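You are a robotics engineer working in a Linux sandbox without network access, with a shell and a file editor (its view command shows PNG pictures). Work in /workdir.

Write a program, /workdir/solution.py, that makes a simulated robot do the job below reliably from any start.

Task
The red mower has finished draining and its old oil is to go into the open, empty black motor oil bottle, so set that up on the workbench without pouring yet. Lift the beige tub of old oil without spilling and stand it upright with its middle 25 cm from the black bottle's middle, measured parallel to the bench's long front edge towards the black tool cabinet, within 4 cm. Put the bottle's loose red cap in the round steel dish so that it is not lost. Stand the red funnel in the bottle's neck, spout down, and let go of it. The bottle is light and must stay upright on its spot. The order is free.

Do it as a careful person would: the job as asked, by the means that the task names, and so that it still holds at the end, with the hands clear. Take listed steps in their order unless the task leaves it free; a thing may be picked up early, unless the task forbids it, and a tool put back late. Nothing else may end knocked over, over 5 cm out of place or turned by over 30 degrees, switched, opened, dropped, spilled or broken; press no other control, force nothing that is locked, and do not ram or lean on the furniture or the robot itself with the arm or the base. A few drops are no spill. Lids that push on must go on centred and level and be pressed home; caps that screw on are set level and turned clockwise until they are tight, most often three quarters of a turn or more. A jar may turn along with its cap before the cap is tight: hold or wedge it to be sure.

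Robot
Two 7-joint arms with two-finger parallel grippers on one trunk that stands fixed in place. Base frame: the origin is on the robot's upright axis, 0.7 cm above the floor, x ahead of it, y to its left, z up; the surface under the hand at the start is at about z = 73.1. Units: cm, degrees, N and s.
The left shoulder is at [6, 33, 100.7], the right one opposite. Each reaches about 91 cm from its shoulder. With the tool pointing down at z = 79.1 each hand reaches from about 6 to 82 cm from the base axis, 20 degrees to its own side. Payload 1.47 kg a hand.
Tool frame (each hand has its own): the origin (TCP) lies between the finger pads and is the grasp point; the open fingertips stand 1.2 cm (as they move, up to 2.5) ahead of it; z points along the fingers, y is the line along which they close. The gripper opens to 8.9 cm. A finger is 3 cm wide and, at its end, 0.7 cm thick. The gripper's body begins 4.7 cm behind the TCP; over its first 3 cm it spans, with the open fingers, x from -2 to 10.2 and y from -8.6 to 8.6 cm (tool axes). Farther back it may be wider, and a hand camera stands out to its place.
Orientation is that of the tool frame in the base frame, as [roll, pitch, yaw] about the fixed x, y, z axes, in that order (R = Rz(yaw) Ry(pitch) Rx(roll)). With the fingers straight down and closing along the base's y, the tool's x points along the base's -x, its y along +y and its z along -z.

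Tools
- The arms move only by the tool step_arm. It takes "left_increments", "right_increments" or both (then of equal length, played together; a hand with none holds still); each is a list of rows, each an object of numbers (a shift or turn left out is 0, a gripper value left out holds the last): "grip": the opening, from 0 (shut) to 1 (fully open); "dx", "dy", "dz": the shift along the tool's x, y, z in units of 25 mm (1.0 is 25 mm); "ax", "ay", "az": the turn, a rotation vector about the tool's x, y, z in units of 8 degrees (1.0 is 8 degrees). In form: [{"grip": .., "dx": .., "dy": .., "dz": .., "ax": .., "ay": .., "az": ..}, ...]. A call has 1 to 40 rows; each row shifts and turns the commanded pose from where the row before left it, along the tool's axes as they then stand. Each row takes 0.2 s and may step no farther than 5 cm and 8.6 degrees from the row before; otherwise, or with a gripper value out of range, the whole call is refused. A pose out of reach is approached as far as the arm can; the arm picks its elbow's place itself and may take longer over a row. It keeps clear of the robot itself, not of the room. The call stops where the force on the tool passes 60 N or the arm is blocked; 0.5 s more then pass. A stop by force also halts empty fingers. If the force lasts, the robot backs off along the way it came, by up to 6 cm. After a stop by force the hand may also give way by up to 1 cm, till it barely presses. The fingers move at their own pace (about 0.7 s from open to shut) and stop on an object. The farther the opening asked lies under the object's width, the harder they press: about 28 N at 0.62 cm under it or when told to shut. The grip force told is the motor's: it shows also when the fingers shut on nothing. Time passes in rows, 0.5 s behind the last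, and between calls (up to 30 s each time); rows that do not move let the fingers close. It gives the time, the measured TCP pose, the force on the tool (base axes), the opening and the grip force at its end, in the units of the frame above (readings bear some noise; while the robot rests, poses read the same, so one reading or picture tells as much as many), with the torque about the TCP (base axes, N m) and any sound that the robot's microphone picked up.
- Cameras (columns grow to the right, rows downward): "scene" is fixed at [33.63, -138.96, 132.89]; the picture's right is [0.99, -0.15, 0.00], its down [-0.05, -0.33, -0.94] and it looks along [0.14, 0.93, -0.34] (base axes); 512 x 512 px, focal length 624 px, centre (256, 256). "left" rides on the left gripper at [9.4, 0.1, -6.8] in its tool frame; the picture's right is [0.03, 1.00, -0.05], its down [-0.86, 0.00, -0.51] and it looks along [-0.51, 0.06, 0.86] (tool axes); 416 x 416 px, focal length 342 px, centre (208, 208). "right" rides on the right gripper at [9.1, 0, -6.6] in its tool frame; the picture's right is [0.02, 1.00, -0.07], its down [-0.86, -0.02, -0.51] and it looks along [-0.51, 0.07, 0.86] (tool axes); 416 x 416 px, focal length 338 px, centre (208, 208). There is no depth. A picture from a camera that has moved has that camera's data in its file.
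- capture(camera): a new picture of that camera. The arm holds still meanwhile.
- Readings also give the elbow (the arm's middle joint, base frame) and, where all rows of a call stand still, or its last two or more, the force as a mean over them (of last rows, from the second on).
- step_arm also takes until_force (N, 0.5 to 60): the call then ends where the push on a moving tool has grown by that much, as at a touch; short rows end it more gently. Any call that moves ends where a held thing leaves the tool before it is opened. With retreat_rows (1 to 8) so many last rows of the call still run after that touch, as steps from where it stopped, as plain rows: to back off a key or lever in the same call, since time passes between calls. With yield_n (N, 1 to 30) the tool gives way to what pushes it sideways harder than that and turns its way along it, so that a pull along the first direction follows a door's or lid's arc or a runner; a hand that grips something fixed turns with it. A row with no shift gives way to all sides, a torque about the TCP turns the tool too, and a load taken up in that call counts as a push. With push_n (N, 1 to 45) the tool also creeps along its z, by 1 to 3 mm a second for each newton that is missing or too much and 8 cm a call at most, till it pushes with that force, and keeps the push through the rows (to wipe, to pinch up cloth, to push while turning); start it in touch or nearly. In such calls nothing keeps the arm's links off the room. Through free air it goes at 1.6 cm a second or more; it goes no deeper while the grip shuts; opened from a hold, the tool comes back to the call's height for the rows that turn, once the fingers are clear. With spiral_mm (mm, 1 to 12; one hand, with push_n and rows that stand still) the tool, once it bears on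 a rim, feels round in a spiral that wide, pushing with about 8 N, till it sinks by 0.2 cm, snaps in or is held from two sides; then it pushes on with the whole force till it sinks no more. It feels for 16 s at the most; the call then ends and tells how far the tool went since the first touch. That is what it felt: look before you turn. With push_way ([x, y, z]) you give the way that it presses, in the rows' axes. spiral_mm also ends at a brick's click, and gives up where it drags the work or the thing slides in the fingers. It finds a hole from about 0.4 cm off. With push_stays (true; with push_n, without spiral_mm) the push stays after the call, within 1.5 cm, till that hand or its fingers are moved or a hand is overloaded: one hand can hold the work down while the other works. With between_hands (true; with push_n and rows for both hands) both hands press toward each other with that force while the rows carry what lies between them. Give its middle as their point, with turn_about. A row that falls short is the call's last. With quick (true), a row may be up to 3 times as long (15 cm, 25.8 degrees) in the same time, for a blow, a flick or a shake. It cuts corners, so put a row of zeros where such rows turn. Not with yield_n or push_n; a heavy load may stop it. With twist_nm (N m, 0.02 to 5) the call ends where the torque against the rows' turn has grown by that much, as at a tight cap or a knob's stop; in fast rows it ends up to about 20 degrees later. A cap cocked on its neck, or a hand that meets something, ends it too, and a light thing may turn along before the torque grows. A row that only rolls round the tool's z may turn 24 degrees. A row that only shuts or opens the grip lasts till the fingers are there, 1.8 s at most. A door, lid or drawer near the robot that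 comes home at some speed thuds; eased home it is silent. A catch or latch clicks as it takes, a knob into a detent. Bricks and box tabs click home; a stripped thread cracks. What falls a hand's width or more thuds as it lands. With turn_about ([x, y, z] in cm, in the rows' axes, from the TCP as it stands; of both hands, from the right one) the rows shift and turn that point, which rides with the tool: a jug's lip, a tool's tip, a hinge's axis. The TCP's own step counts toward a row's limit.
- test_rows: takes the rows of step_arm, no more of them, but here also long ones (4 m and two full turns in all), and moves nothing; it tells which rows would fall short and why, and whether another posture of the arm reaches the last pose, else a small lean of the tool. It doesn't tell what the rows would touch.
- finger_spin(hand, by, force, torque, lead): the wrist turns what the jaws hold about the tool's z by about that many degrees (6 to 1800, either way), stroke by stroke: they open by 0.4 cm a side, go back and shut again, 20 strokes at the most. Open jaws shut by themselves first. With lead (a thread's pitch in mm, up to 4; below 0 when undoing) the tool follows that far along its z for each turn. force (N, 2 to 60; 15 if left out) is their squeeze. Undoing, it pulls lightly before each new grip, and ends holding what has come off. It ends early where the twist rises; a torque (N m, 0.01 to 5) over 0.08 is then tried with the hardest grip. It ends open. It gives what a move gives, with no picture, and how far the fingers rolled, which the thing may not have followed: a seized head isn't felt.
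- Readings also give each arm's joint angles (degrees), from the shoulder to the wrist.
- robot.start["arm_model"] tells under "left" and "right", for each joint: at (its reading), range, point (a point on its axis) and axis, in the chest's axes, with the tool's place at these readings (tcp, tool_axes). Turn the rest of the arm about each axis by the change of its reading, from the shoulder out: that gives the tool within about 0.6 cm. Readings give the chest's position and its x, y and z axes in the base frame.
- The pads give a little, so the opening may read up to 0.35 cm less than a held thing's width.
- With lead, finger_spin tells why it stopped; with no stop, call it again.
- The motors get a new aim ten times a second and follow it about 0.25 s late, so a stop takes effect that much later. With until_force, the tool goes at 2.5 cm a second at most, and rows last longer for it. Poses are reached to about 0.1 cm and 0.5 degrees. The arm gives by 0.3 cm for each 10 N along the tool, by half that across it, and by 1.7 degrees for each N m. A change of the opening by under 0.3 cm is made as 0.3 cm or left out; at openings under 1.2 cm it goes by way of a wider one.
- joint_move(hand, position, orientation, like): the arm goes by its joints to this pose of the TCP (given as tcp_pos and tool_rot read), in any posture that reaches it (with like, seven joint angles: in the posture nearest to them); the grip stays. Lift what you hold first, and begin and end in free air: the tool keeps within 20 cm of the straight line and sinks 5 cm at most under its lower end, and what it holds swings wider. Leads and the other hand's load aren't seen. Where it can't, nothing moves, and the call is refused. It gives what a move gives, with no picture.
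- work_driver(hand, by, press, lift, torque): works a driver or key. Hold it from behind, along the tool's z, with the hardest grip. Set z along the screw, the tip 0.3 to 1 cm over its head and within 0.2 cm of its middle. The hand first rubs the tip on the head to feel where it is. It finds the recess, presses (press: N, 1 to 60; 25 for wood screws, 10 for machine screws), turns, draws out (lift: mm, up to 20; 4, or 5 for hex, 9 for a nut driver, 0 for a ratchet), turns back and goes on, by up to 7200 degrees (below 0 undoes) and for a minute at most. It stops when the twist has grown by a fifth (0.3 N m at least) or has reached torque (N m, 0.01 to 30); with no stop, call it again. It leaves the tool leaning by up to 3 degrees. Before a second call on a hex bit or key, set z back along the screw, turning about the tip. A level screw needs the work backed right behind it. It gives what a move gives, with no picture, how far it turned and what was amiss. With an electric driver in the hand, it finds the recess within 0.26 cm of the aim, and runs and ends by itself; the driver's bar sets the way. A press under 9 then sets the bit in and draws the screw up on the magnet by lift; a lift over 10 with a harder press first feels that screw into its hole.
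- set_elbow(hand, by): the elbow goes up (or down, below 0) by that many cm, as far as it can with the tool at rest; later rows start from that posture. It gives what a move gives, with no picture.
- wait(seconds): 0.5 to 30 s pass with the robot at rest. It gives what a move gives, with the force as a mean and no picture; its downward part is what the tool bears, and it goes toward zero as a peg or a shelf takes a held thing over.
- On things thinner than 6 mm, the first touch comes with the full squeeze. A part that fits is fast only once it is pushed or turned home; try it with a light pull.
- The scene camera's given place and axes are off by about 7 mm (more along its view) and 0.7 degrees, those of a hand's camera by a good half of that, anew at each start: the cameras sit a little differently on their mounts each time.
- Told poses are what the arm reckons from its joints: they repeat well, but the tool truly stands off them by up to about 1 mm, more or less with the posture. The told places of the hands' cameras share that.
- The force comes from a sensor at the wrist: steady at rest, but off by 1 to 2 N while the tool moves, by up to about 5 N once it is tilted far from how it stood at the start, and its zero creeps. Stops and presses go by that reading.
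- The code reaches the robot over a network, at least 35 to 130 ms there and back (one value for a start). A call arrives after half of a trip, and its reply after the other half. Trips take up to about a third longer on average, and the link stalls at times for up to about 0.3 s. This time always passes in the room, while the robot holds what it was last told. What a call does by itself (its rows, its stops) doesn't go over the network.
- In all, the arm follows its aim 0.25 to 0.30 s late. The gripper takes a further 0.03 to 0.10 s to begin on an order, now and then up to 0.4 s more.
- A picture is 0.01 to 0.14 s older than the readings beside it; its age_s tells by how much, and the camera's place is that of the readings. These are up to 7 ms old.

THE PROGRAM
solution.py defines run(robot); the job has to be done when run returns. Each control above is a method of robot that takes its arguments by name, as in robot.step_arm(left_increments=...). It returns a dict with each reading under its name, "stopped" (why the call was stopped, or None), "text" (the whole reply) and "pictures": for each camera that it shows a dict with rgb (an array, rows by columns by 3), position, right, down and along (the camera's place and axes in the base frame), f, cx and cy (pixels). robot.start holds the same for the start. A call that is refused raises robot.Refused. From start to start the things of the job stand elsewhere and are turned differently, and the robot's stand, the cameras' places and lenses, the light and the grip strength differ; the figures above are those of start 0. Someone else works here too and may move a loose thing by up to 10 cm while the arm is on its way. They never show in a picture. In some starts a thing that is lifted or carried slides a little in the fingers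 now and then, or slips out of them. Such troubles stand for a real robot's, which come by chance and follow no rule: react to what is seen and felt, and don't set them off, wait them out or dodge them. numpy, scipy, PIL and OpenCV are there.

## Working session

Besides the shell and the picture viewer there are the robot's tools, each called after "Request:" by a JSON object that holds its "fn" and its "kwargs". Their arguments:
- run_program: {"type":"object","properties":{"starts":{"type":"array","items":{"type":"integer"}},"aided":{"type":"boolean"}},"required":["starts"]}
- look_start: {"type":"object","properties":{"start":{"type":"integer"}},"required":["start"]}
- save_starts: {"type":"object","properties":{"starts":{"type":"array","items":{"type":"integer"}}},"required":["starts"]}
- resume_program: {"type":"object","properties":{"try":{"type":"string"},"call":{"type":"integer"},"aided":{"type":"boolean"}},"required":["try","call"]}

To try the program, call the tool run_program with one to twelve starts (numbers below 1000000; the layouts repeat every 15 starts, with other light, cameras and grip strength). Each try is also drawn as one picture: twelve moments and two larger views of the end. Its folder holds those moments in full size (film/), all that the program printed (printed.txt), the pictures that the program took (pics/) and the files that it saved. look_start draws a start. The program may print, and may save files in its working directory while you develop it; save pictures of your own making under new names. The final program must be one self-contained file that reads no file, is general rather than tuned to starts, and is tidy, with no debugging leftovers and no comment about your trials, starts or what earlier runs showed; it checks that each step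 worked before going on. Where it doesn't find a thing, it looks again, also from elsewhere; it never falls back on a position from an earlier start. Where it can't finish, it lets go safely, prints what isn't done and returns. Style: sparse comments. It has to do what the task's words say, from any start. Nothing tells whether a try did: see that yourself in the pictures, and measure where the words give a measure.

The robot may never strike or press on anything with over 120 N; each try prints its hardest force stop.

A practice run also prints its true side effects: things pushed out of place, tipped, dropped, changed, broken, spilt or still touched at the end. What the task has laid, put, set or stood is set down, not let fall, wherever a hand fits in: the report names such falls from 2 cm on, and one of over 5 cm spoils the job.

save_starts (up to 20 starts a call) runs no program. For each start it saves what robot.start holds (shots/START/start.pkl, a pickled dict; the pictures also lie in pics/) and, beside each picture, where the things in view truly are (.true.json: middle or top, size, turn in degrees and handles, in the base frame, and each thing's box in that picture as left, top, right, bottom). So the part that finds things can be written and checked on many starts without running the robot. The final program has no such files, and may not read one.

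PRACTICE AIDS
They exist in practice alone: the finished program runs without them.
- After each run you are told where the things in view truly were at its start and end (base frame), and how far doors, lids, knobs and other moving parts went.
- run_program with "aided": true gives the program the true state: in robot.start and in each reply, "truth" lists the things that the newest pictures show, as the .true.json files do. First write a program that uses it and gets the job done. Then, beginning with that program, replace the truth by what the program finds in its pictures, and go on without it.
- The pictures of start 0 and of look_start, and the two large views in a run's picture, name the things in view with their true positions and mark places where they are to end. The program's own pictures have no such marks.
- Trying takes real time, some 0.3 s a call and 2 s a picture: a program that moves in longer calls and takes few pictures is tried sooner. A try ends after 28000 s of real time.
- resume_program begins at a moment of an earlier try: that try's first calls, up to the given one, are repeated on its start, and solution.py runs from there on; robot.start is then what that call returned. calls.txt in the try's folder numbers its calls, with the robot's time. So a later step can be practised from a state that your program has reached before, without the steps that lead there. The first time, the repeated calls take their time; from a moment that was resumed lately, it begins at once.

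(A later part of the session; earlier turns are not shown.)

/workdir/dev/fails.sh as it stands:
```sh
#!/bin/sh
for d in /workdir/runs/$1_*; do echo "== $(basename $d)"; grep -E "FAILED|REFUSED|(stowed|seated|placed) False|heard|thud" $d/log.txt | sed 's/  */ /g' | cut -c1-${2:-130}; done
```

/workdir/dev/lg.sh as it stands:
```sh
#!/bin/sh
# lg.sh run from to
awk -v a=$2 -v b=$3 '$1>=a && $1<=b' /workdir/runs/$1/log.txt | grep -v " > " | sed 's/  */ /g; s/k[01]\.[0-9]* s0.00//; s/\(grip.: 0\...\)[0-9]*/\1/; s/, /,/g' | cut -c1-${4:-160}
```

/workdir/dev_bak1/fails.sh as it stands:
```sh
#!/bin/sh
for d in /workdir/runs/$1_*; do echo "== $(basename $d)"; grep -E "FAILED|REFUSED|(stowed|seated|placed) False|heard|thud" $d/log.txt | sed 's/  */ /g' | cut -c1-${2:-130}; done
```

Request:
{"fn": "run_program", "kwargs": {"starts": [100,101,102,103,104,105,106,107,108,109,110,111], "aided": true}}

```text
start 100: the program ran to its end; ended at 250 s after 142 calls; force stops 0; side effects: none; picture: runs/014_start100/film.png
truly, at the start (base frame, cm): funnel middle [61.1, -26.7, 81.9], turned -55.0 degrees; motor oil bottle middle [53.2, -1.3, 86.8], turned -84.0 degrees; jack stand middle [96.2, 18.7, 87.9], turned -104.0 degrees; lid middle [40.2, 4.7, 76.7], turned -84.0 degrees; steel parts dish middle [63.9, 26.6, 77.7], turned 129.0 degrees; plastic tub middle [83.9, -16.7, 80.2], turned -101.0 degrees; workbench top top [70.1, -30.9, 75.6], turned -84.0 degrees
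truly, at the end (base frame, cm): funnel middle [54.1, -0.7, 98.3], turned 35.0 degrees; motor oil bottle middle [53.3, -1.3, 86.8], turned -85.0 degrees; jack stand middle [96.2, 18.7, 87.9], turned -104.0 degrees; lid middle [64.0, 26.7, 78.1], turned -84.0 degrees; steel parts dish middle [63.9, 26.6, 77.7], turned 129.0 degrees; plastic tub middle [56.0, -26.8, 80.2], turned -102.0 degrees; workbench top top [70.1, -30.9, 75.6], turned -84.0 degrees
truly, parts that move: red mower rear right wheel turns from 0 (shut) to 360 (open) degrees: -0 at the start, -0 to -0 on the way, -0 at the end; jack stand release lever turns from 0 (shut) to 48 (open) degrees: -0 at the start, -0 to -0 on the way, -0 at the end; jack stand post slides from 0 (shut) to 132 (open) mm: 26 at the start, 26 to 26 on the way, 26 at the end; red mower front right wheel turns from 0 (shut) to 360 (open) degrees: -0 at the start, -0 to -0 on the way, -0 at the end; red mower crankshaft hub turns from 0 (shut) to 360 (open) degrees: 0 at the start, 0 to 0 on the way, 0 at the end

start 101: the program ran to its end; ended at 249 s after 142 calls; force stops 0; side effects: none; picture: runs/014_start101/film.png
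truly, at the start (base frame, cm): funnel middle [37.4, -8.7, 81.5], turned 92.0 degrees; motor oil bottle middle [55.4, 1.8, 86.4], turned -89.0 degrees; jack stand middle [86.0, 20.2, 87.5], turned -109.0 degrees; lid middle [28.5, 10.1, 76.3], turned -90.0 degrees; steel parts dish middle [45.3, 35.2, 77.3], turned -171.0 degrees; plastic tub middle [71.4, -13.2, 79.8], turned -95.0 degrees; workbench top top [56.2, -27.3, 75.2], turned -89.0 degrees
truly, at the end (base frame, cm): funnel middle [56.5, 1.6, 97.9], turned 2.0 degrees; motor oil bottle middle [55.5, 1.6, 86.4], turned -88.0 degrees; jack stand middle [86.0, 20.2, 87.5], turned -109.0 degrees; lid middle [45.7, 35.4, 77.7], turned -90.0 degrees; steel parts dish middle [45.3, 35.2, 77.3], turned -171.0 degrees; plastic tub middle [55.8, -23.1, 79.8], turned -96.0 degrees; workbench top top [56.2, -27.3, 75.2], turned -89.0 degrees; paint can middle [42.1, -44.4, 83.1], turned 170.0 degrees; lid middle [65.4, 34.8, 90.5], turned -125.0 degrees
truly, parts that move: red mower rear right wheel turns from 0 (shut) to 360 (open) degrees: -0 at the start, -0 to -0 on the way, -0 at the end; jack stand post slides from 0 (shut) to 132 (open) mm: 26 at the start, 26 to 26 on the way, 26 at the end; jack stand release lever turns from 0 (shut) to 48 (open) degrees: -0 at the start, -0 to -0 on the way, -0 at the end; red mower front right wheel turns from 0 (shut) to 360 (open) degrees: -0 at the start, -0 to -0 on the way, -0 at the end; red mower crankshaft hub turns from 0 (shut) to 360 (open) degrees: 0 at the start, 0 to 0 on the way, 0 at the end

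start 102: the program ran to its end; ended at 254 s after 143 calls; force stops 0; side effects: none; picture: runs/014_start102/film.png
truly, at the start (base frame, cm): funnel middle [35.2, -14.4, 79.9], turned 8.0 degrees; motor oil bottle middle [44.1, 6.0, 84.7], turned -88.0 degrees; jack stand middle [90.4, 23.0, 85.8], turned -108.0 degrees; lid middle [33.6, 12.5, 74.9], turned -84.0 degrees; steel parts dish middle [54.4, 27.6, 75.9], turned 91.0 degrees; plastic tub middle [74.1, -9.0, 78.1], turned -91.0 degrees; workbench top top [61.8, -23.4, 73.9], turned -88.0 degrees; lid middle [57.1, -3.6, 88.7], turned -144.0 degrees
truly, at the end (base frame, cm): funnel middle [44.9, 6.5, 96.0], turned 32.0 degrees; motor oil bottle middle [44.1, 6.0, 84.7], turned -88.0 degrees; jack stand middle [90.4, 23.0, 85.8], turned -108.0 degrees; lid middle [54.7, 27.5, 76.3], turned -84.0 degrees; steel parts dish middle [54.4, 27.6, 75.9], turned 91.0 degrees; plastic tub middle [44.9, -18.9, 78.1], turned -91.0 degrees; workbench top top [61.8, -23.4, 73.9], turned -88.0 degrees; lid middle [49.7, 47.6, 88.7], turned 121.0 degrees; chain lube can middle [49.7, 47.6, 81.7], turned 121.0 degrees
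truly, parts that move: red mower rear right wheel turns from 0 (shut) to 360 (open) degrees: -0 at the start, -0 to -0 on the way, -0 at the end; red mower front right wheel turns from 0 (shut) to 360 (open) degrees: -0 at the start, -0 to -0 on the way, -0 at the end; jack stand release lever turns from 0 (shut) to 48 (open) degrees: -0 at the start, -0 to -0 on the way, -0 at the end; jack stand post slides from 0 (shut) to 129 (open) mm: 25.3 at the start, 25.3 to 25.3 on the way, 25.3 at the end; red mower trailing shield turns from 0 (shut) to 80 (open) degrees: -0 at the start, -0 to -0 on the way, -0 at the end; red mower oil drain boss slides from 0 (shut) to 0 (open) mm: 0 at the start, 0 to 0 on the way, 0 at the end; red mower crankshaft hub turns from 0 (shut) to 360 (open) degrees: -0 at the start, -0 to -0 on the way, -0 at the end

start 103: the program ran to its end; ended at 306 s after 164 calls; force stops 0; side effects: none; picture: runs/014_start103/film.png
truly, at the start (base frame, cm): funnel middle [31.7, -21.3, 82.9], turned -44.0 degrees; motor oil bottle middle [61.6, 15.2, 87.8], turned -83.0 degrees; jack stand middle [85.5, 32.7, 88.9], turned -103.0 degrees; lid middle [29.7, 17.7, 77.7], turned -83.0 degrees; steel parts dish middle [41.7, 47.9, 78.7], turned 142.0 degrees; plastic tub middle [73.1, -1.9, 81.0], turned -95.0 degrees; workbench top top [60.3, -17.3, 76.6], turned -83.0 degrees
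truly, at the end (base frame, cm): funnel middle [62.3, 14.4, 99.4], turned -47.0 degrees; motor oil bottle middle [61.7, 15.2, 87.8], turned -83.0 degrees; jack stand middle [85.5, 32.7, 88.9], turned -103.0 degrees; lid middle [41.8, 47.5, 79.1], turned -83.0 degrees; steel parts dish middle [41.7, 47.9, 78.7], turned 142.0 degrees; plastic tub middle [64.3, -9.3, 81.0], turned -94.0 degrees; workbench top top [60.3, -17.3, 76.6], turned -83.0 degrees; lid middle [50.4, -37.9, 91.9], turned 22.0 degrees; chain lube can middle [50.4, -37.9, 84.7], turned 22.0 degrees; red mower rear right wheel middle [84.3, 39.2, 119.3], turned to -0.0 degrees (shut 0.0, open 360.0)
truly, parts that move: red mower rear right wheel turns from 0 (shut) to 360 (open) degrees: -0 at the start, -0 to -0 on the way, -0 at the end; jack stand post slides from 0 (shut) to 132 (open) mm: 26 at the start, 26 to 26 on the way, 26 at the end; jack stand release lever turns from 0 (shut) to 48 (open) degrees: -0 at the start, -0 to -0 on the way, -0 at the end; red mower front right wheel turns from 0 (shut) to 360 (open) degrees: -0 at the start, -0 to -0 on the way, -0 at the end; red mower crankshaft hub turns from 0 (shut) to 360 (open) degrees: 0 at the start, 0 to 0 on the way, 0 at the end

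start 104: the program ran to its end; ended at 257 s after 151 calls; force stops 0; side effects: none; picture: runs/014_start104/film.png
truly, at the start (base frame, cm): funnel middle [54.0, -34.1, 83.2], turned -152.0 degrees; motor oil bottle middle [57.9, 7.5, 88.1], turned -88.0 degrees; jack stand middle [98.5, 23.9, 89.2], turned -108.0 degrees; lid middle [41.9, 12.7, 78.0], turned -92.0 degrees; steel parts dish middle [49.8, 28.8, 79.0], turned 89.0 degrees; plastic tub middle [82.5, -9.2, 81.5], turned -103.0 degrees; workbench top top [69.3, -23.9, 76.9], turned -88.0 degrees
truly, at the end (base frame, cm): funnel middle [58.0, 6.5, 99.6], turned -88.0 degrees; motor oil bottle middle [58.0, 7.5, 88.1], turned -88.0 degrees; jack stand middle [98.5, 23.9, 89.2], turned -108.0 degrees; lid middle [49.9, 28.9, 79.4], turned -92.0 degrees; steel parts dish middle [49.8, 28.8, 79.0], turned 89.0 degrees; plastic tub middle [58.9, -17.1, 81.5], turned -102.0 degrees; workbench top top [69.3, -23.9, 76.9], turned -88.0 degrees; lid middle [70.6, 35.5, 92.2], turned -61.0 degrees
truly, parts that move: jack stand release lever turns from 0 (shut) to 48 (open) degrees: -0 at the start, -0 to -0 on the way, -0 at the end; jack stand post slides from 0 (shut) to 132 (open) mm: 26 at the start, 26 to 26 on the way, 26 at the end; red mower rear right wheel turns from 0 (shut) to 360 (open) degrees: -0 at the start, -0 to -0 on the way, -0 at the end; red mower front right wheel turns from 0 (shut) to 360 (open) degrees: -0 at the start, -0 to -0 on the way, -0 at the end; red mower crankshaft hub turns from 0 (shut) to 360 (open) degrees: 0 at the start, 0 to 0 on the way, 0 at the end

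start 105: the program ran to its end; ended at 253 s after 143 calls; force stops 0; side effects: none; picture: runs/014_start105/film.png
truly, at the start (base frame, cm): funnel middle [39.3, -40.2, 79.2], turned -25.0 degrees; motor oil bottle middle [47.8, -8.6, 84.0], turned -96.0 degrees; jack stand middle [90.0, 3.4, 85.0], turned -116.0 degrees; lid middle [33.5, 2.7, 74.2], turned -97.0 degrees; steel parts dish middle [37.7, 17.9, 75.2], turned 158.0 degrees; plastic tub middle [71.4, -25.9, 77.5], turned -112.0 degrees; workbench top top [55.2, -38.5, 73.1], turned -96.0 degrees; red mower front right wheel middle [84.7, -42.1, 114.6], turned to -0.0 degrees (shut 0.0, open 360.0); kitchen roll middle [66.2, 19.0, 84.5], turned -117.0 degrees
truly, at the end (base frame, cm): funnel middle [48.7, -8.7, 95.2], turned -6.0 degrees; motor oil bottle middle [47.8, -8.6, 84.0], turned -96.0 degrees; jack stand middle [90.0, 3.4, 85.0], turned -116.0 degrees; lid middle [38.1, 18.1, 75.6], turned -97.0 degrees; steel parts dish middle [37.7, 17.9, 75.2], turned 158.0 degrees; plastic tub middle [44.9, -33.7, 77.5], turned -112.0 degrees; workbench top top [55.2, -38.5, 73.1], turned -96.0 degrees
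truly, parts that move: red mower front right wheel turns from 0 (shut) to 360 (open) degrees: -0 at the start, -0 to -0 on the way, -0 at the end; red mower rear right wheel turns from 0 (shut) to 360 (open) degrees: -0 at the start, -0 to -0 on the way, -0 at the end; jack stand release lever turns from 0 (shut) to 48 (open) degrees: -0 at the start, -0 to -0 on the way, -0 at the end; jack stand post slides from 0 (shut) to 128 (open) mm: 25.3 at the start, 25.3 to 25.3 on the way, 25.3 at the end; red mower crankshaft hub turns from 0 (shut) to 360 (open) degrees: 0 at the start, 0 to 0 on the way, 0 at the end

start 106: the program ran to its end; ended at 300 s after 172 calls; force stops 0; side effects: none; picture: runs/014_start106/film.png
truly, at the start (base frame, cm): funnel middle [34.0, -33.4, 80.8], turned 150.0 degrees; motor oil bottle middle [44.3, -1.1, 85.6], turned -93.0 degrees; jack stand middle [88.5, 12.2, 86.6], turned -113.0 degrees; lid middle [31.8, 6.0, 75.8], turned -98.0 degrees; steel parts dish middle [32.4, 32.3, 76.7], turned 113.0 degrees; plastic tub middle [71.0, -20.1, 78.9], turned -109.0 degrees; workbench top top [55.8, -31.8, 74.7], turned -93.0 degrees
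truly, at the end (base frame, cm): funnel middle [45.2, -1.2, 96.8], turned -5.0 degrees; motor oil bottle middle [44.3, -1.1, 85.6], turned -93.0 degrees; jack stand middle [88.5, 12.2, 86.6], turned -113.0 degrees; lid middle [32.6, 32.3, 77.1], turned -99.0 degrees; steel parts dish middle [32.4, 32.3, 76.7], turned 113.0 degrees; plastic tub middle [43.0, -26.0, 78.9], turned -109.0 degrees; workbench top top [55.8, -31.8, 74.7], turned -93.0 degrees; paint can middle [29.6, -57.8, 82.4], turned -132.0 degrees
truly, parts that move: red mower rear right wheel turns from 0 (shut) to 360 (open) degrees: -0 at the start, -0 to -0 on the way, -0 at the end; red mower front right wheel turns from 0 (shut) to 360 (open) degrees: -0 at the start, -0 to -0 on the way, -0 at the end; jack stand release lever turns from 0 (shut) to 48 (open) degrees: -0 at the start, -0 to -0 on the way, -0 at the end; jack stand post slides from 0 (shut) to 129 (open) mm: 25.4 at the start, 25.4 to 25.4 on the way, 25.4 at the end; red mower oil drain boss slides from 0 (shut) to 0 (open) mm: 0 at the start, 0 to 0 on the way, 0 at the end; red mower crankshaft hub turns from 0 (shut) to 360 (open) degrees: 0 at the start, 0 to 0 on the way, 0 at the end

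start 107: the program ran to its end; ended at 459 s after 269 calls; force stops 0; side effects: oil was pushed out of place; picture: runs/014_start107/film.png
truly, at the start (base frame, cm): funnel middle [28.9, -18.9, 84.4], turned 90.0 degrees; motor oil bottle middle [65.8, 1.9, 89.5], turned -92.0 degrees; jack stand middle [91.4, 16.9, 90.6], turned -112.0 degrees; lid middle [31.4, 10.0, 79.1], turned -90.0 degrees; steel parts dish middle [39.6, 33.4, 80.2], turned -166.0 degrees; plastic tub middle [73.2, -16.2, 82.7], turned -104.0 degrees; workbench top top [57.7, -29.8, 78.0], turned -92.0 degrees
truly, at the end (base frame, cm): funnel middle [68.9, 6.2, 101.3], turned -58.0 degrees; motor oil bottle middle [68.4, 7.1, 89.5], turned -79.0 degrees; jack stand middle [91.4, 16.9, 90.6], turned -112.0 degrees; lid middle [39.6, 33.3, 80.6], turned -90.0 degrees; steel parts dish middle [39.6, 33.4, 80.2], turned -166.0 degrees; plastic tub middle [67.4, -18.1, 82.7], turned -103.0 degrees; workbench top top [57.7, -29.8, 78.0], turned -92.0 degrees; paint can middle [62.1, 35.0, 86.4], turned -68.0 degrees
truly, parts that move: red mower rear right wheel turns from 0 (shut) to 360 (open) degrees: -0 at the start, -0 to -0 on the way, -0 at the end; jack stand post slides from 0 (shut) to 136 (open) mm: 26.7 at the start, 26.7 to 26.7 on the way, 26.7 at the end; red mower front right wheel turns from 0 (shut) to 360 (open) degrees: -0 at the start, -0 to -0 on the way, -0 at the end; jack stand release lever turns from 0 (shut) to 48 (open) degrees: -0 at the start, -0 to -0 on the way, -0 at the end; red mower oil drain boss slides from 0 (shut) to 0 (open) mm: 0 at the start, 0 to 0 on the way, 0 at the end; red mower crankshaft hub turns from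 0 (shut) to 360 (open) degrees: -0 at the start, -0 to -0 on the way, -0 at the end

start 108: the program ran to its end; ended at 276 s after 155 calls; force stops 0; side effects: none; picture: runs/014_start108/film.png
truly, at the start (base frame, cm): funnel middle [45.2, -22.8, 84.7], turned -176.0 degrees; motor oil bottle middle [71.2, -3.6, 89.7], turned -94.0 degrees; jack stand middle [90.6, 12.4, 90.8], turned -114.0 degrees; lid middle [30.6, 8.8, 79.5], turned -96.0 degrees; steel parts dish middle [37.3, 20.8, 80.5], turned 104.0 degrees; plastic tub middle [71.8, -19.9, 82.9], turned -106.0 degrees; workbench top top [56.0, -33.0, 78.3], turned -94.0 degrees; lid middle [56.3, -9.3, 93.9], turned -6.0 degrees
truly, at the end (base frame, cm): funnel middle [71.9, -4.3, 101.5], turned -45.0 degrees; motor oil bottle middle [71.2, -3.6, 89.7], turned -94.0 degrees; jack stand middle [90.6, 12.4, 90.8], turned -114.0 degrees; lid middle [37.7, 20.6, 80.9], turned -96.0 degrees; steel parts dish middle [37.3, 20.8, 80.5], turned 104.0 degrees; plastic tub middle [69.3, -28.7, 82.9], turned -106.0 degrees; workbench top top [56.0, -33.0, 78.3], turned -94.0 degrees
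truly, parts that move: red mower rear right wheel turns from 0 (shut) to 360 (open) degrees: -0 at the start, -0 to -0 on the way, -0 at the end; red mower front right wheel turns from 0 (shut) to 360 (open) degrees: -0 at the start, -0 to -0 on the way, -0 at the end; jack stand release lever turns from 0 (shut) to 48 (open) degrees: -0 at the start, -0 to -0 on the way, -0 at the end; jack stand post slides from 0 (shut) to 134 (open) mm: 26.5 at the start, 26.5 to 26.5 on the way, 26.5 at the end; red mower oil drain boss slides from 0 (shut) to 0 (open) mm: 0 at the start, 0 to 0 on the way, 0 at the end; red mower crankshaft hub turns from 0 (shut) to 360 (open) degrees: -0 at the start, -0 to -0 on the way, -0 at the end

start 109: the program ran to its end; ended at 231 s after 141 calls; force stops 0; side effects: none; picture: runs/014_start109/film.png
truly, at the start (base frame, cm): funnel middle [34.4, -17.5, 79.8], turned -167.0 degrees; motor oil bottle middle [42.6, -2.0, 84.6], turned -89.0 degrees; jack stand middle [85.5, 15.6, 85.6], turned -109.0 degrees; lid middle [28.8, 7.4, 74.7], turned -86.0 degrees; steel parts dish middle [51.9, 30.8, 75.7], turned -135.0 degrees; plastic tub middle [71.2, -16.5, 77.9], turned -107.0 degrees; workbench top top [55.7, -30.3, 73.7], turned -89.0 degrees; lid middle [62.2, -0.4, 90.5], turned 9.0 degrees
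truly, at the end (base frame, cm): funnel middle [42.6, -3.0, 95.8], turned -89.0 degrees; motor oil bottle middle [42.6, -2.0, 84.6], turned -89.0 degrees; jack stand middle [85.5, 15.6, 85.6], turned -109.0 degrees; lid middle [52.0, 30.4, 76.1], turned -86.0 degrees; steel parts dish middle [51.9, 30.8, 75.7], turned -135.0 degrees; plastic tub middle [43.1, -27.1, 77.9], turned -107.0 degrees; workbench top top [55.7, -30.3, 73.7], turned -89.0 degrees; paint can middle [35.1, -48.6, 81.4], turned -138.0 degrees
truly, parts that move: red mower rear right wheel turns from 0 (shut) to 360 (open) degrees: -0 at the start, -0 to -0 on the way, -0 at the end; jack stand post slides from 0 (shut) to 129 (open) mm: 25.4 at the start, 25.4 to 25.4 on the way, 25.4 at the end; jack stand release lever turns from 0 (shut) to 48 (open) degrees: -0 at the start, -0 to -0 on the way, -0 at the end; red mower front right wheel turns from 0 (shut) to 360 (open) degrees: -0 at the start, -0 to -0 on the way, -0 at the end; red mower crankshaft hub turns from 0 (shut) to 360 (open) degrees: 0 at the start, 0 to 0 on the way, 0 at the end; red mower trailing shield turns from 0 (shut) to 80 (open) degrees: -0 at the start, -0 to -0 on the way, -0 at the end

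start 110: the program ran to its end; ended at 245 s after 142 calls; force stops 0; side effects: none; picture: runs/014_start110/film.png
truly, at the start (base frame, cm): funnel middle [52.2, -11.2, 81.1], turned 135.0 degrees; motor oil bottle middle [45.7, 6.0, 85.9], turned -87.0 degrees; jack stand middle [85.3, 23.5, 87.0], turned -107.0 degrees; lid middle [30.1, 12.1, 76.1], turned -85.0 degrees; steel parts dish middle [41.1, 44.7, 77.1], turned -165.0 degrees; plastic tub middle [70.8, -10.6, 79.4], turned -101.0 degrees; workbench top top [57.6, -23.8, 75.0], turned -87.0 degrees
truly, at the end (base frame, cm): funnel middle [45.7, 5.0, 97.2], turned -87.0 degrees; motor oil bottle middle [45.7, 6.0, 85.9], turned -87.0 degrees; jack stand middle [85.3, 23.5, 87.0], turned -107.0 degrees; lid middle [41.1, 44.6, 77.5], turned -85.0 degrees; steel parts dish middle [41.1, 44.7, 77.1], turned -165.0 degrees; plastic tub middle [47.0, -19.1, 79.4], turned -101.0 degrees; workbench top top [57.6, -23.8, 75.0], turned -87.0 degrees
truly, parts that move: red mower rear right wheel turns from 0 (shut) to 360 (open) degrees: -0 at the start, -0 to -0 on the way, -0 at the end; jack stand post slides from 0 (shut) to 129 (open) mm: 25.4 at the start, 25.4 to 25.4 on the way, 25.4 at the end; jack stand release lever turns from 0 (shut) to 48 (open) degrees: -0 at the start, -0 to -0 on the way, -0 at the end; red mower front right wheel turns from 0 (shut) to 360 (open) degrees: -0 at the start, -0 to -0 on the way, -0 at the end; red mower oil drain boss slides from 0 (shut) to 0 (open) mm: 0 at the start, 0 to 0 on the way, 0 at the end; red mower crankshaft hub turns from 0 (shut) to 360 (open) degrees: 0 at the start, 0 to 0 on the way, 0 at the end

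start 111: the program ran to its end; ended at 228 s after 139 calls; force stops 0; side effects: none; picture: runs/014_start111/film.png
truly, at the start (base frame, cm): funnel middle [48.8, -27.8, 84.1], turned 84.0 degrees; motor oil bottle middle [56.2, 8.7, 89.1], turned -84.0 degrees; jack stand middle [86.4, 27.9, 90.2], turned -104.0 degrees; lid middle [28.5, 13.9, 78.8], turned -87.0 degrees; steel parts dish middle [29.6, 34.3, 79.8], turned -47.0 degrees; plastic tub middle [72.3, -7.8, 82.1], turned -93.0 degrees; workbench top top [59.9, -23.0, 77.7], turned -84.0 degrees
truly, at the end (base frame, cm): funnel middle [57.3, 9.1, 100.9], turned 34.0 degrees; motor oil bottle middle [56.5, 8.5, 89.1], turned -85.0 degrees; jack stand middle [86.4, 27.9, 90.2], turned -104.0 degrees; lid middle [29.8, 34.3, 80.2], turned -87.0 degrees; steel parts dish middle [29.6, 34.3, 79.8], turned -47.0 degrees; plastic tub middle [58.7, -16.7, 82.1], turned -93.0 degrees; workbench top top [59.9, -23.0, 77.7], turned -84.0 degrees; kitchen roll middle [52.1, 39.8, 89.4], turned 5.0 degrees; red mower rear right wheel middle [85.2, 34.6, 121.4], turned to -0.0 degrees (shut 0.0, open 360.0)
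truly, parts that move: red mower rear right wheel turns from 0 (shut) to 360 (open) degrees: -0 at the start, -0 to -0 on the way, -0 at the end; jack stand release lever turns from 0 (shut) to 48 (open) degrees: -0 at the start, -0 to -0 on the way, -0 at the end; red mower front right wheel turns from 0 (shut) to 360 (open) degrees: -0 at the start, -0 to -0 on the way, -0 at the end
```

```bash
cd /workdir && sh dev/fails.sh 014 | head -70
```

```text
== 014_start100
== 014_start101
== 014_start102
== 014_start103
 69 118.0 FAILED seat_funnel it slipped out of the fingers
 71 120.7 < funnel_seated False 0.0s 
== 014_start104
== 014_start105
== 014_start106
 78 136.3 FAILED seat_funnel it slipped out of the fingers
 80 139.1 < funnel_seated False 0.0s 
== 014_start107
128 208.2 < funnel_seated False 0.4s 
129 214.2 ~ joint r 0 [40.0, -46.0, 123.99] F [0.3, -0.1, 0.3] o 8.83 q [-21, -15, -2, 87, 4, 105, 120] {'heard': 'thud'}
188 308.4 FAILED insert the spout does not go into the neck
192 322.6 < funnel_seated False 0.0s 
== 014_start108
== 014_start109
== 014_start110
== 014_start111
```

```bash
cd /workdir && sh dev/lg.sh 014_start107 100 128 190 | sed 's/q \[[^]]*\]//; s/ holds Funnel//; s/0.0s//' | cut -c1-150; grep "note Neck" runs/014_start107/log.txt | sed 's/  */ /g'
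```

```text
100 169.8 ~ step_ r 1 [60.67,1.57,114.33] F [0.1,-0.3,-0.3] o 0.65  
101 169.8 ~ look r #35
102 169.8 ~ look l #36
102 169.8 < sight_funnel right([ 65.95 1.72 115.07] [ 0.01 -0. -1. ] ) tip [ 66.11 1.69 102.18]  ('TRUE',[67.0,2.1,108.5],178)
103 170.8 ~ step_ r 1 [60.77,1.58,113.85] F [0.1,-0.2,-0.6] o 0.65  
104 172.5 ~ step_ r 10 [60.77,1.51,113.2] F [0.0,-0.3,1.3] o 0.65  STOP stopped in row 6 (right hand): the force on the tool changed by as much as was
105 173.4 ~ step_ r 1 [60.63,1.49,114.2] F [0.2,-0.2,-0.6] o 0.65  
106 173.4 ~ look r #37
107 173.4 ~ look l #38
107 173.4 < sight_funnel right([ 65.92 1.61 114.84] [ 0. 0. -1.] ) tip [ 65.93 1.62 101.94]  ('TRUE',[66.9,2.1,108.3],179)
108 174.4 ~ step_ r 1 [60.76,1.6,113.94] F [-0.1,-0.2,-0.4] o 0.65  
109 176.1 ~ step_ r 10 [60.76,1.51,113.18] F [0.0,-0.2,1.0] o 0.65  STOP stopped in row 6 (right hand): the force on the tool changed by as much as wa
110 177.1 ~ step_ r 1 [60.68,1.58,114.28] F [0.0,-0.4,-0.3] o 0.65  
111 177.1 ~ look r #39
112 177.1 ~ look l #40
112 177.1 < sight_funnel right([ 65.99 1.71 114.96] [ 0. -0. -1.] ) tip [ 66.04 1.65 102.06]  ('TRUE',[66.9,2.2,108.4],179)
113 178.1 ~ step_ r 1 [60.7,1.49,113.92] F [-0.1,-0.4,-0.2] o 0.65  
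114 180.7 ~ step_ r 10 [60.74,1.58,111.46] F [0.0,-0.1,-0.4] o 0.65  
115 180.7 ~ look r #41
116 180.7 ~ look l #42
116 180.7 < sight_funnel right([ 65.94 1.73 112.18] [-0.01 0.01 -1. ] ) tip [65.87 1.86 99.28]  ('TRUE',[67.0,2.1,105.6],179)
117 185.5 ~ step_ r 22 [60.82,1.67,107.3] F [-0.2,0.2,0.9] o 0.65  STOP stopped in row 20 (right hand): the force on the tool changed by as much as wa
117 185.5 < note Funnel([ 66.01 1.82 108.07] [ 0. 0. -1.] )  ('TRUE',[67.0,2.1,105.6],179)
118 186.5 ~ step_ r {'grip': 0.33} [60.81,1.55,107.29] F [0.0,-0.1,-0.3] o 3.0  
119 188.3 ~ step_ r 6 [56.43,1.75,113.91] F [0.0,-0.6,-0.6] o 3.0  
120 192.4 ~ joint r 0 [40.04,-45.99,124.03] F [0.2,0.1,-1.2] o 3.0  
121 193.7 ~ step_ l 3 [56.74,17.74,121.61] F [-0.4,0.9,0.7] o 8.88  
122 193.7 ~ look l #43
123 196.8 ~ step_ l 8 [42.1,45.95,123.95] F [0.1,-0.1,0.1] o 8.88  
124 200.1 ~ step_ r 9 [56.68,-14.44,121.73] F [0.1,-0.5,0.1] o 3.0  
125 202.1 ~ step_ r {'grip': 1.0} [56.74,-14.36,121.65] F [-0.1,-0.4,-0.1] o 8.83  
126 202.1 ~ look r #44
127 208.2 ~ joint r 0 [47.5,1.63,121.6] F [0.0,-0.2,-0.2] o 8.83  
128 208.2 ~ look r #45
128 208.2 < funnel_seated False 0.4s 
 29 37.6 < note Neck([65.81 1.79 99.45] [-0. 0. 1.] k1.05 s0.88) 0.0s ('TRUE', [65.8, 1.9, 89.5], 0)
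 59 94.6 < note Neck([65.88 1.76 99.45] [0. 0. 1.] k1.05 s0.90) 0.0s ('TRUE', [65.8, 1.9, 89.5], 0)
 94 164.5 < note Neck([66.01 1.67 99.46] [-0. 0. 1.] k1.05 s0.94) 0.0s ('TRUE', [65.8, 1.9, 89.5], 0)
134 220.0 < note Neck([68.45 6.87 99.45] [0. 0. 1.] k1.05 s0.81) 0.0s ('TRUE', [68.4, 7.1, 89.5], 0)
167 291.6 < note Neck([68.49 6.93 99.46] [-0. -0. 1.] k1.05 s0.93) 0.0s ('TRUE', [68.4, 7.1, 89.5], 0)
199 334.4 < note Neck([68.4 6.93 99.46] [-0. 0. 1.] k1.05 s1.00) 0.0s ('TRUE', [68.4, 7.1, 89.5], 0)
218 368.2 < note Neck([68.49 6.92 99.47] [-0. 0. 1.] k1.05 s0.83) 0.0s ('TRUE', [68.4, 7.1, 89.5], 0)
235 394.1 < note Neck([68.49 6.92 99.47] [-0. 0. 1.] k1.05 s0.83) 0.0s ('TRUE', [68.4, 7.1, 89.5], 0)
263 446.9 < note Neck([68.49 6.92 99.47] [-0. 0. 1.] k1.05 s0.83) 0.0s ('TRUE', [68.4, 7.1, 89.5], 0)
```

```bash
cd /workdir/dev; ls; wc -l *.py; cat mk.sh; cat lg.sh; cat sh.py; ls ../runs | tail -20
```

```text
a_core.py
b_view.py
c_find.py
d_room.py
e_arm.py
ed.py
f_job.py
fails.sh
lg.sh
mk.sh
mont.py
off.py
sh.py
t1.py
t10.py
t11.py
t12.py
t13.py
t14.py
t15.py
t16.py
t17.py
t18.py
t2.py
t20.py
t21.py
t22.py
t23.py
t24.py
t25.py
t3.py
t4.py
t5.py
t6.py
t7.py
t8.py
t9.py
x_bot.py
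x_chain.py
x_exp1.py
x_exp2.py
x_exp3.py
z_log.py
   166 a_core.py
   223 b_view.py
   403 c_find.py
    84 d_room.py
   244 e_arm.py
     9 ed.py
   512 f_job.py
    12 mont.py
    24 off.py
     9 sh.py
    23 t1.py
     9 t10.py
    20 t11.py
     9 t12.py
    27 t13.py
     3 t14.py
    36 t15.py
    28 t16.py
    12 t17.py
     5 t18.py
     6 t2.py
    10 t20.py
    32 t21.py
    35 t22.py
    19 t23.py
     7 t24.py
    11 t25.py
    18 t3.py
    14 t4.py
    32 t5.py
    22 t6.py
    30 t7.py
    16 t8.py
     5 t9.py
    78 x_bot.py
    40 x_chain.py
    31 x_exp1.py
   150 x_exp2.py
    13 x_exp3.py
    73 z_log.py
  2500 total
#!/bin/sh
cd /workdir; cat dev/[a-h]_*.py > solution.py; [ "$1" = final ] || cat dev/z_log.py >> solution.py; python3 -c "import solution"; wc -l solution.py
#!/bin/sh
# lg.sh run from to
awk -v a=$2 -v b=$3 '$1>=a && $1<=b' /workdir/runs/$1/log.txt | grep -v " > " | sed 's/  */ /g; s/k[01]\.[0-9]* s0.00//; s/\(grip.: 0\...\)[0-9]*/\1/; s/, /,/g' | cut -c1-${4:-160}
from t5 import *
# usage: sh.py size run:idx,idx ...
n=int(sys.argv[1]); ims=[]
for a in sys.argv[2:]:
    run,idx=a.split(':'); V,m,z=load(run)
    for i in idx.split(','):
        im=cv2.resize((np.clip(V[int(i)].rgb*V[int(i)].camera.gain/255,0,1)**0.7*255).astype(np.uint8),(n,n),interpolation=cv2.INTER_AREA)
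        cv2.putText(im,run[9:]+'#'+i,(2,12),0,0.4,(255,255,0)); ims.append(im)
k=1250//n; show([ims[i:i+k] for i in range(0,len(ims),k)])
012_start7
013_start10
013_start11
013_start12
013_start13
013_start14
013_start8
013_start9
014_start100
014_start101
014_start102
014_start103
014_start104
014_start105
014_start106
014_start107
014_start108
014_start109
014_start110
014_start111
```

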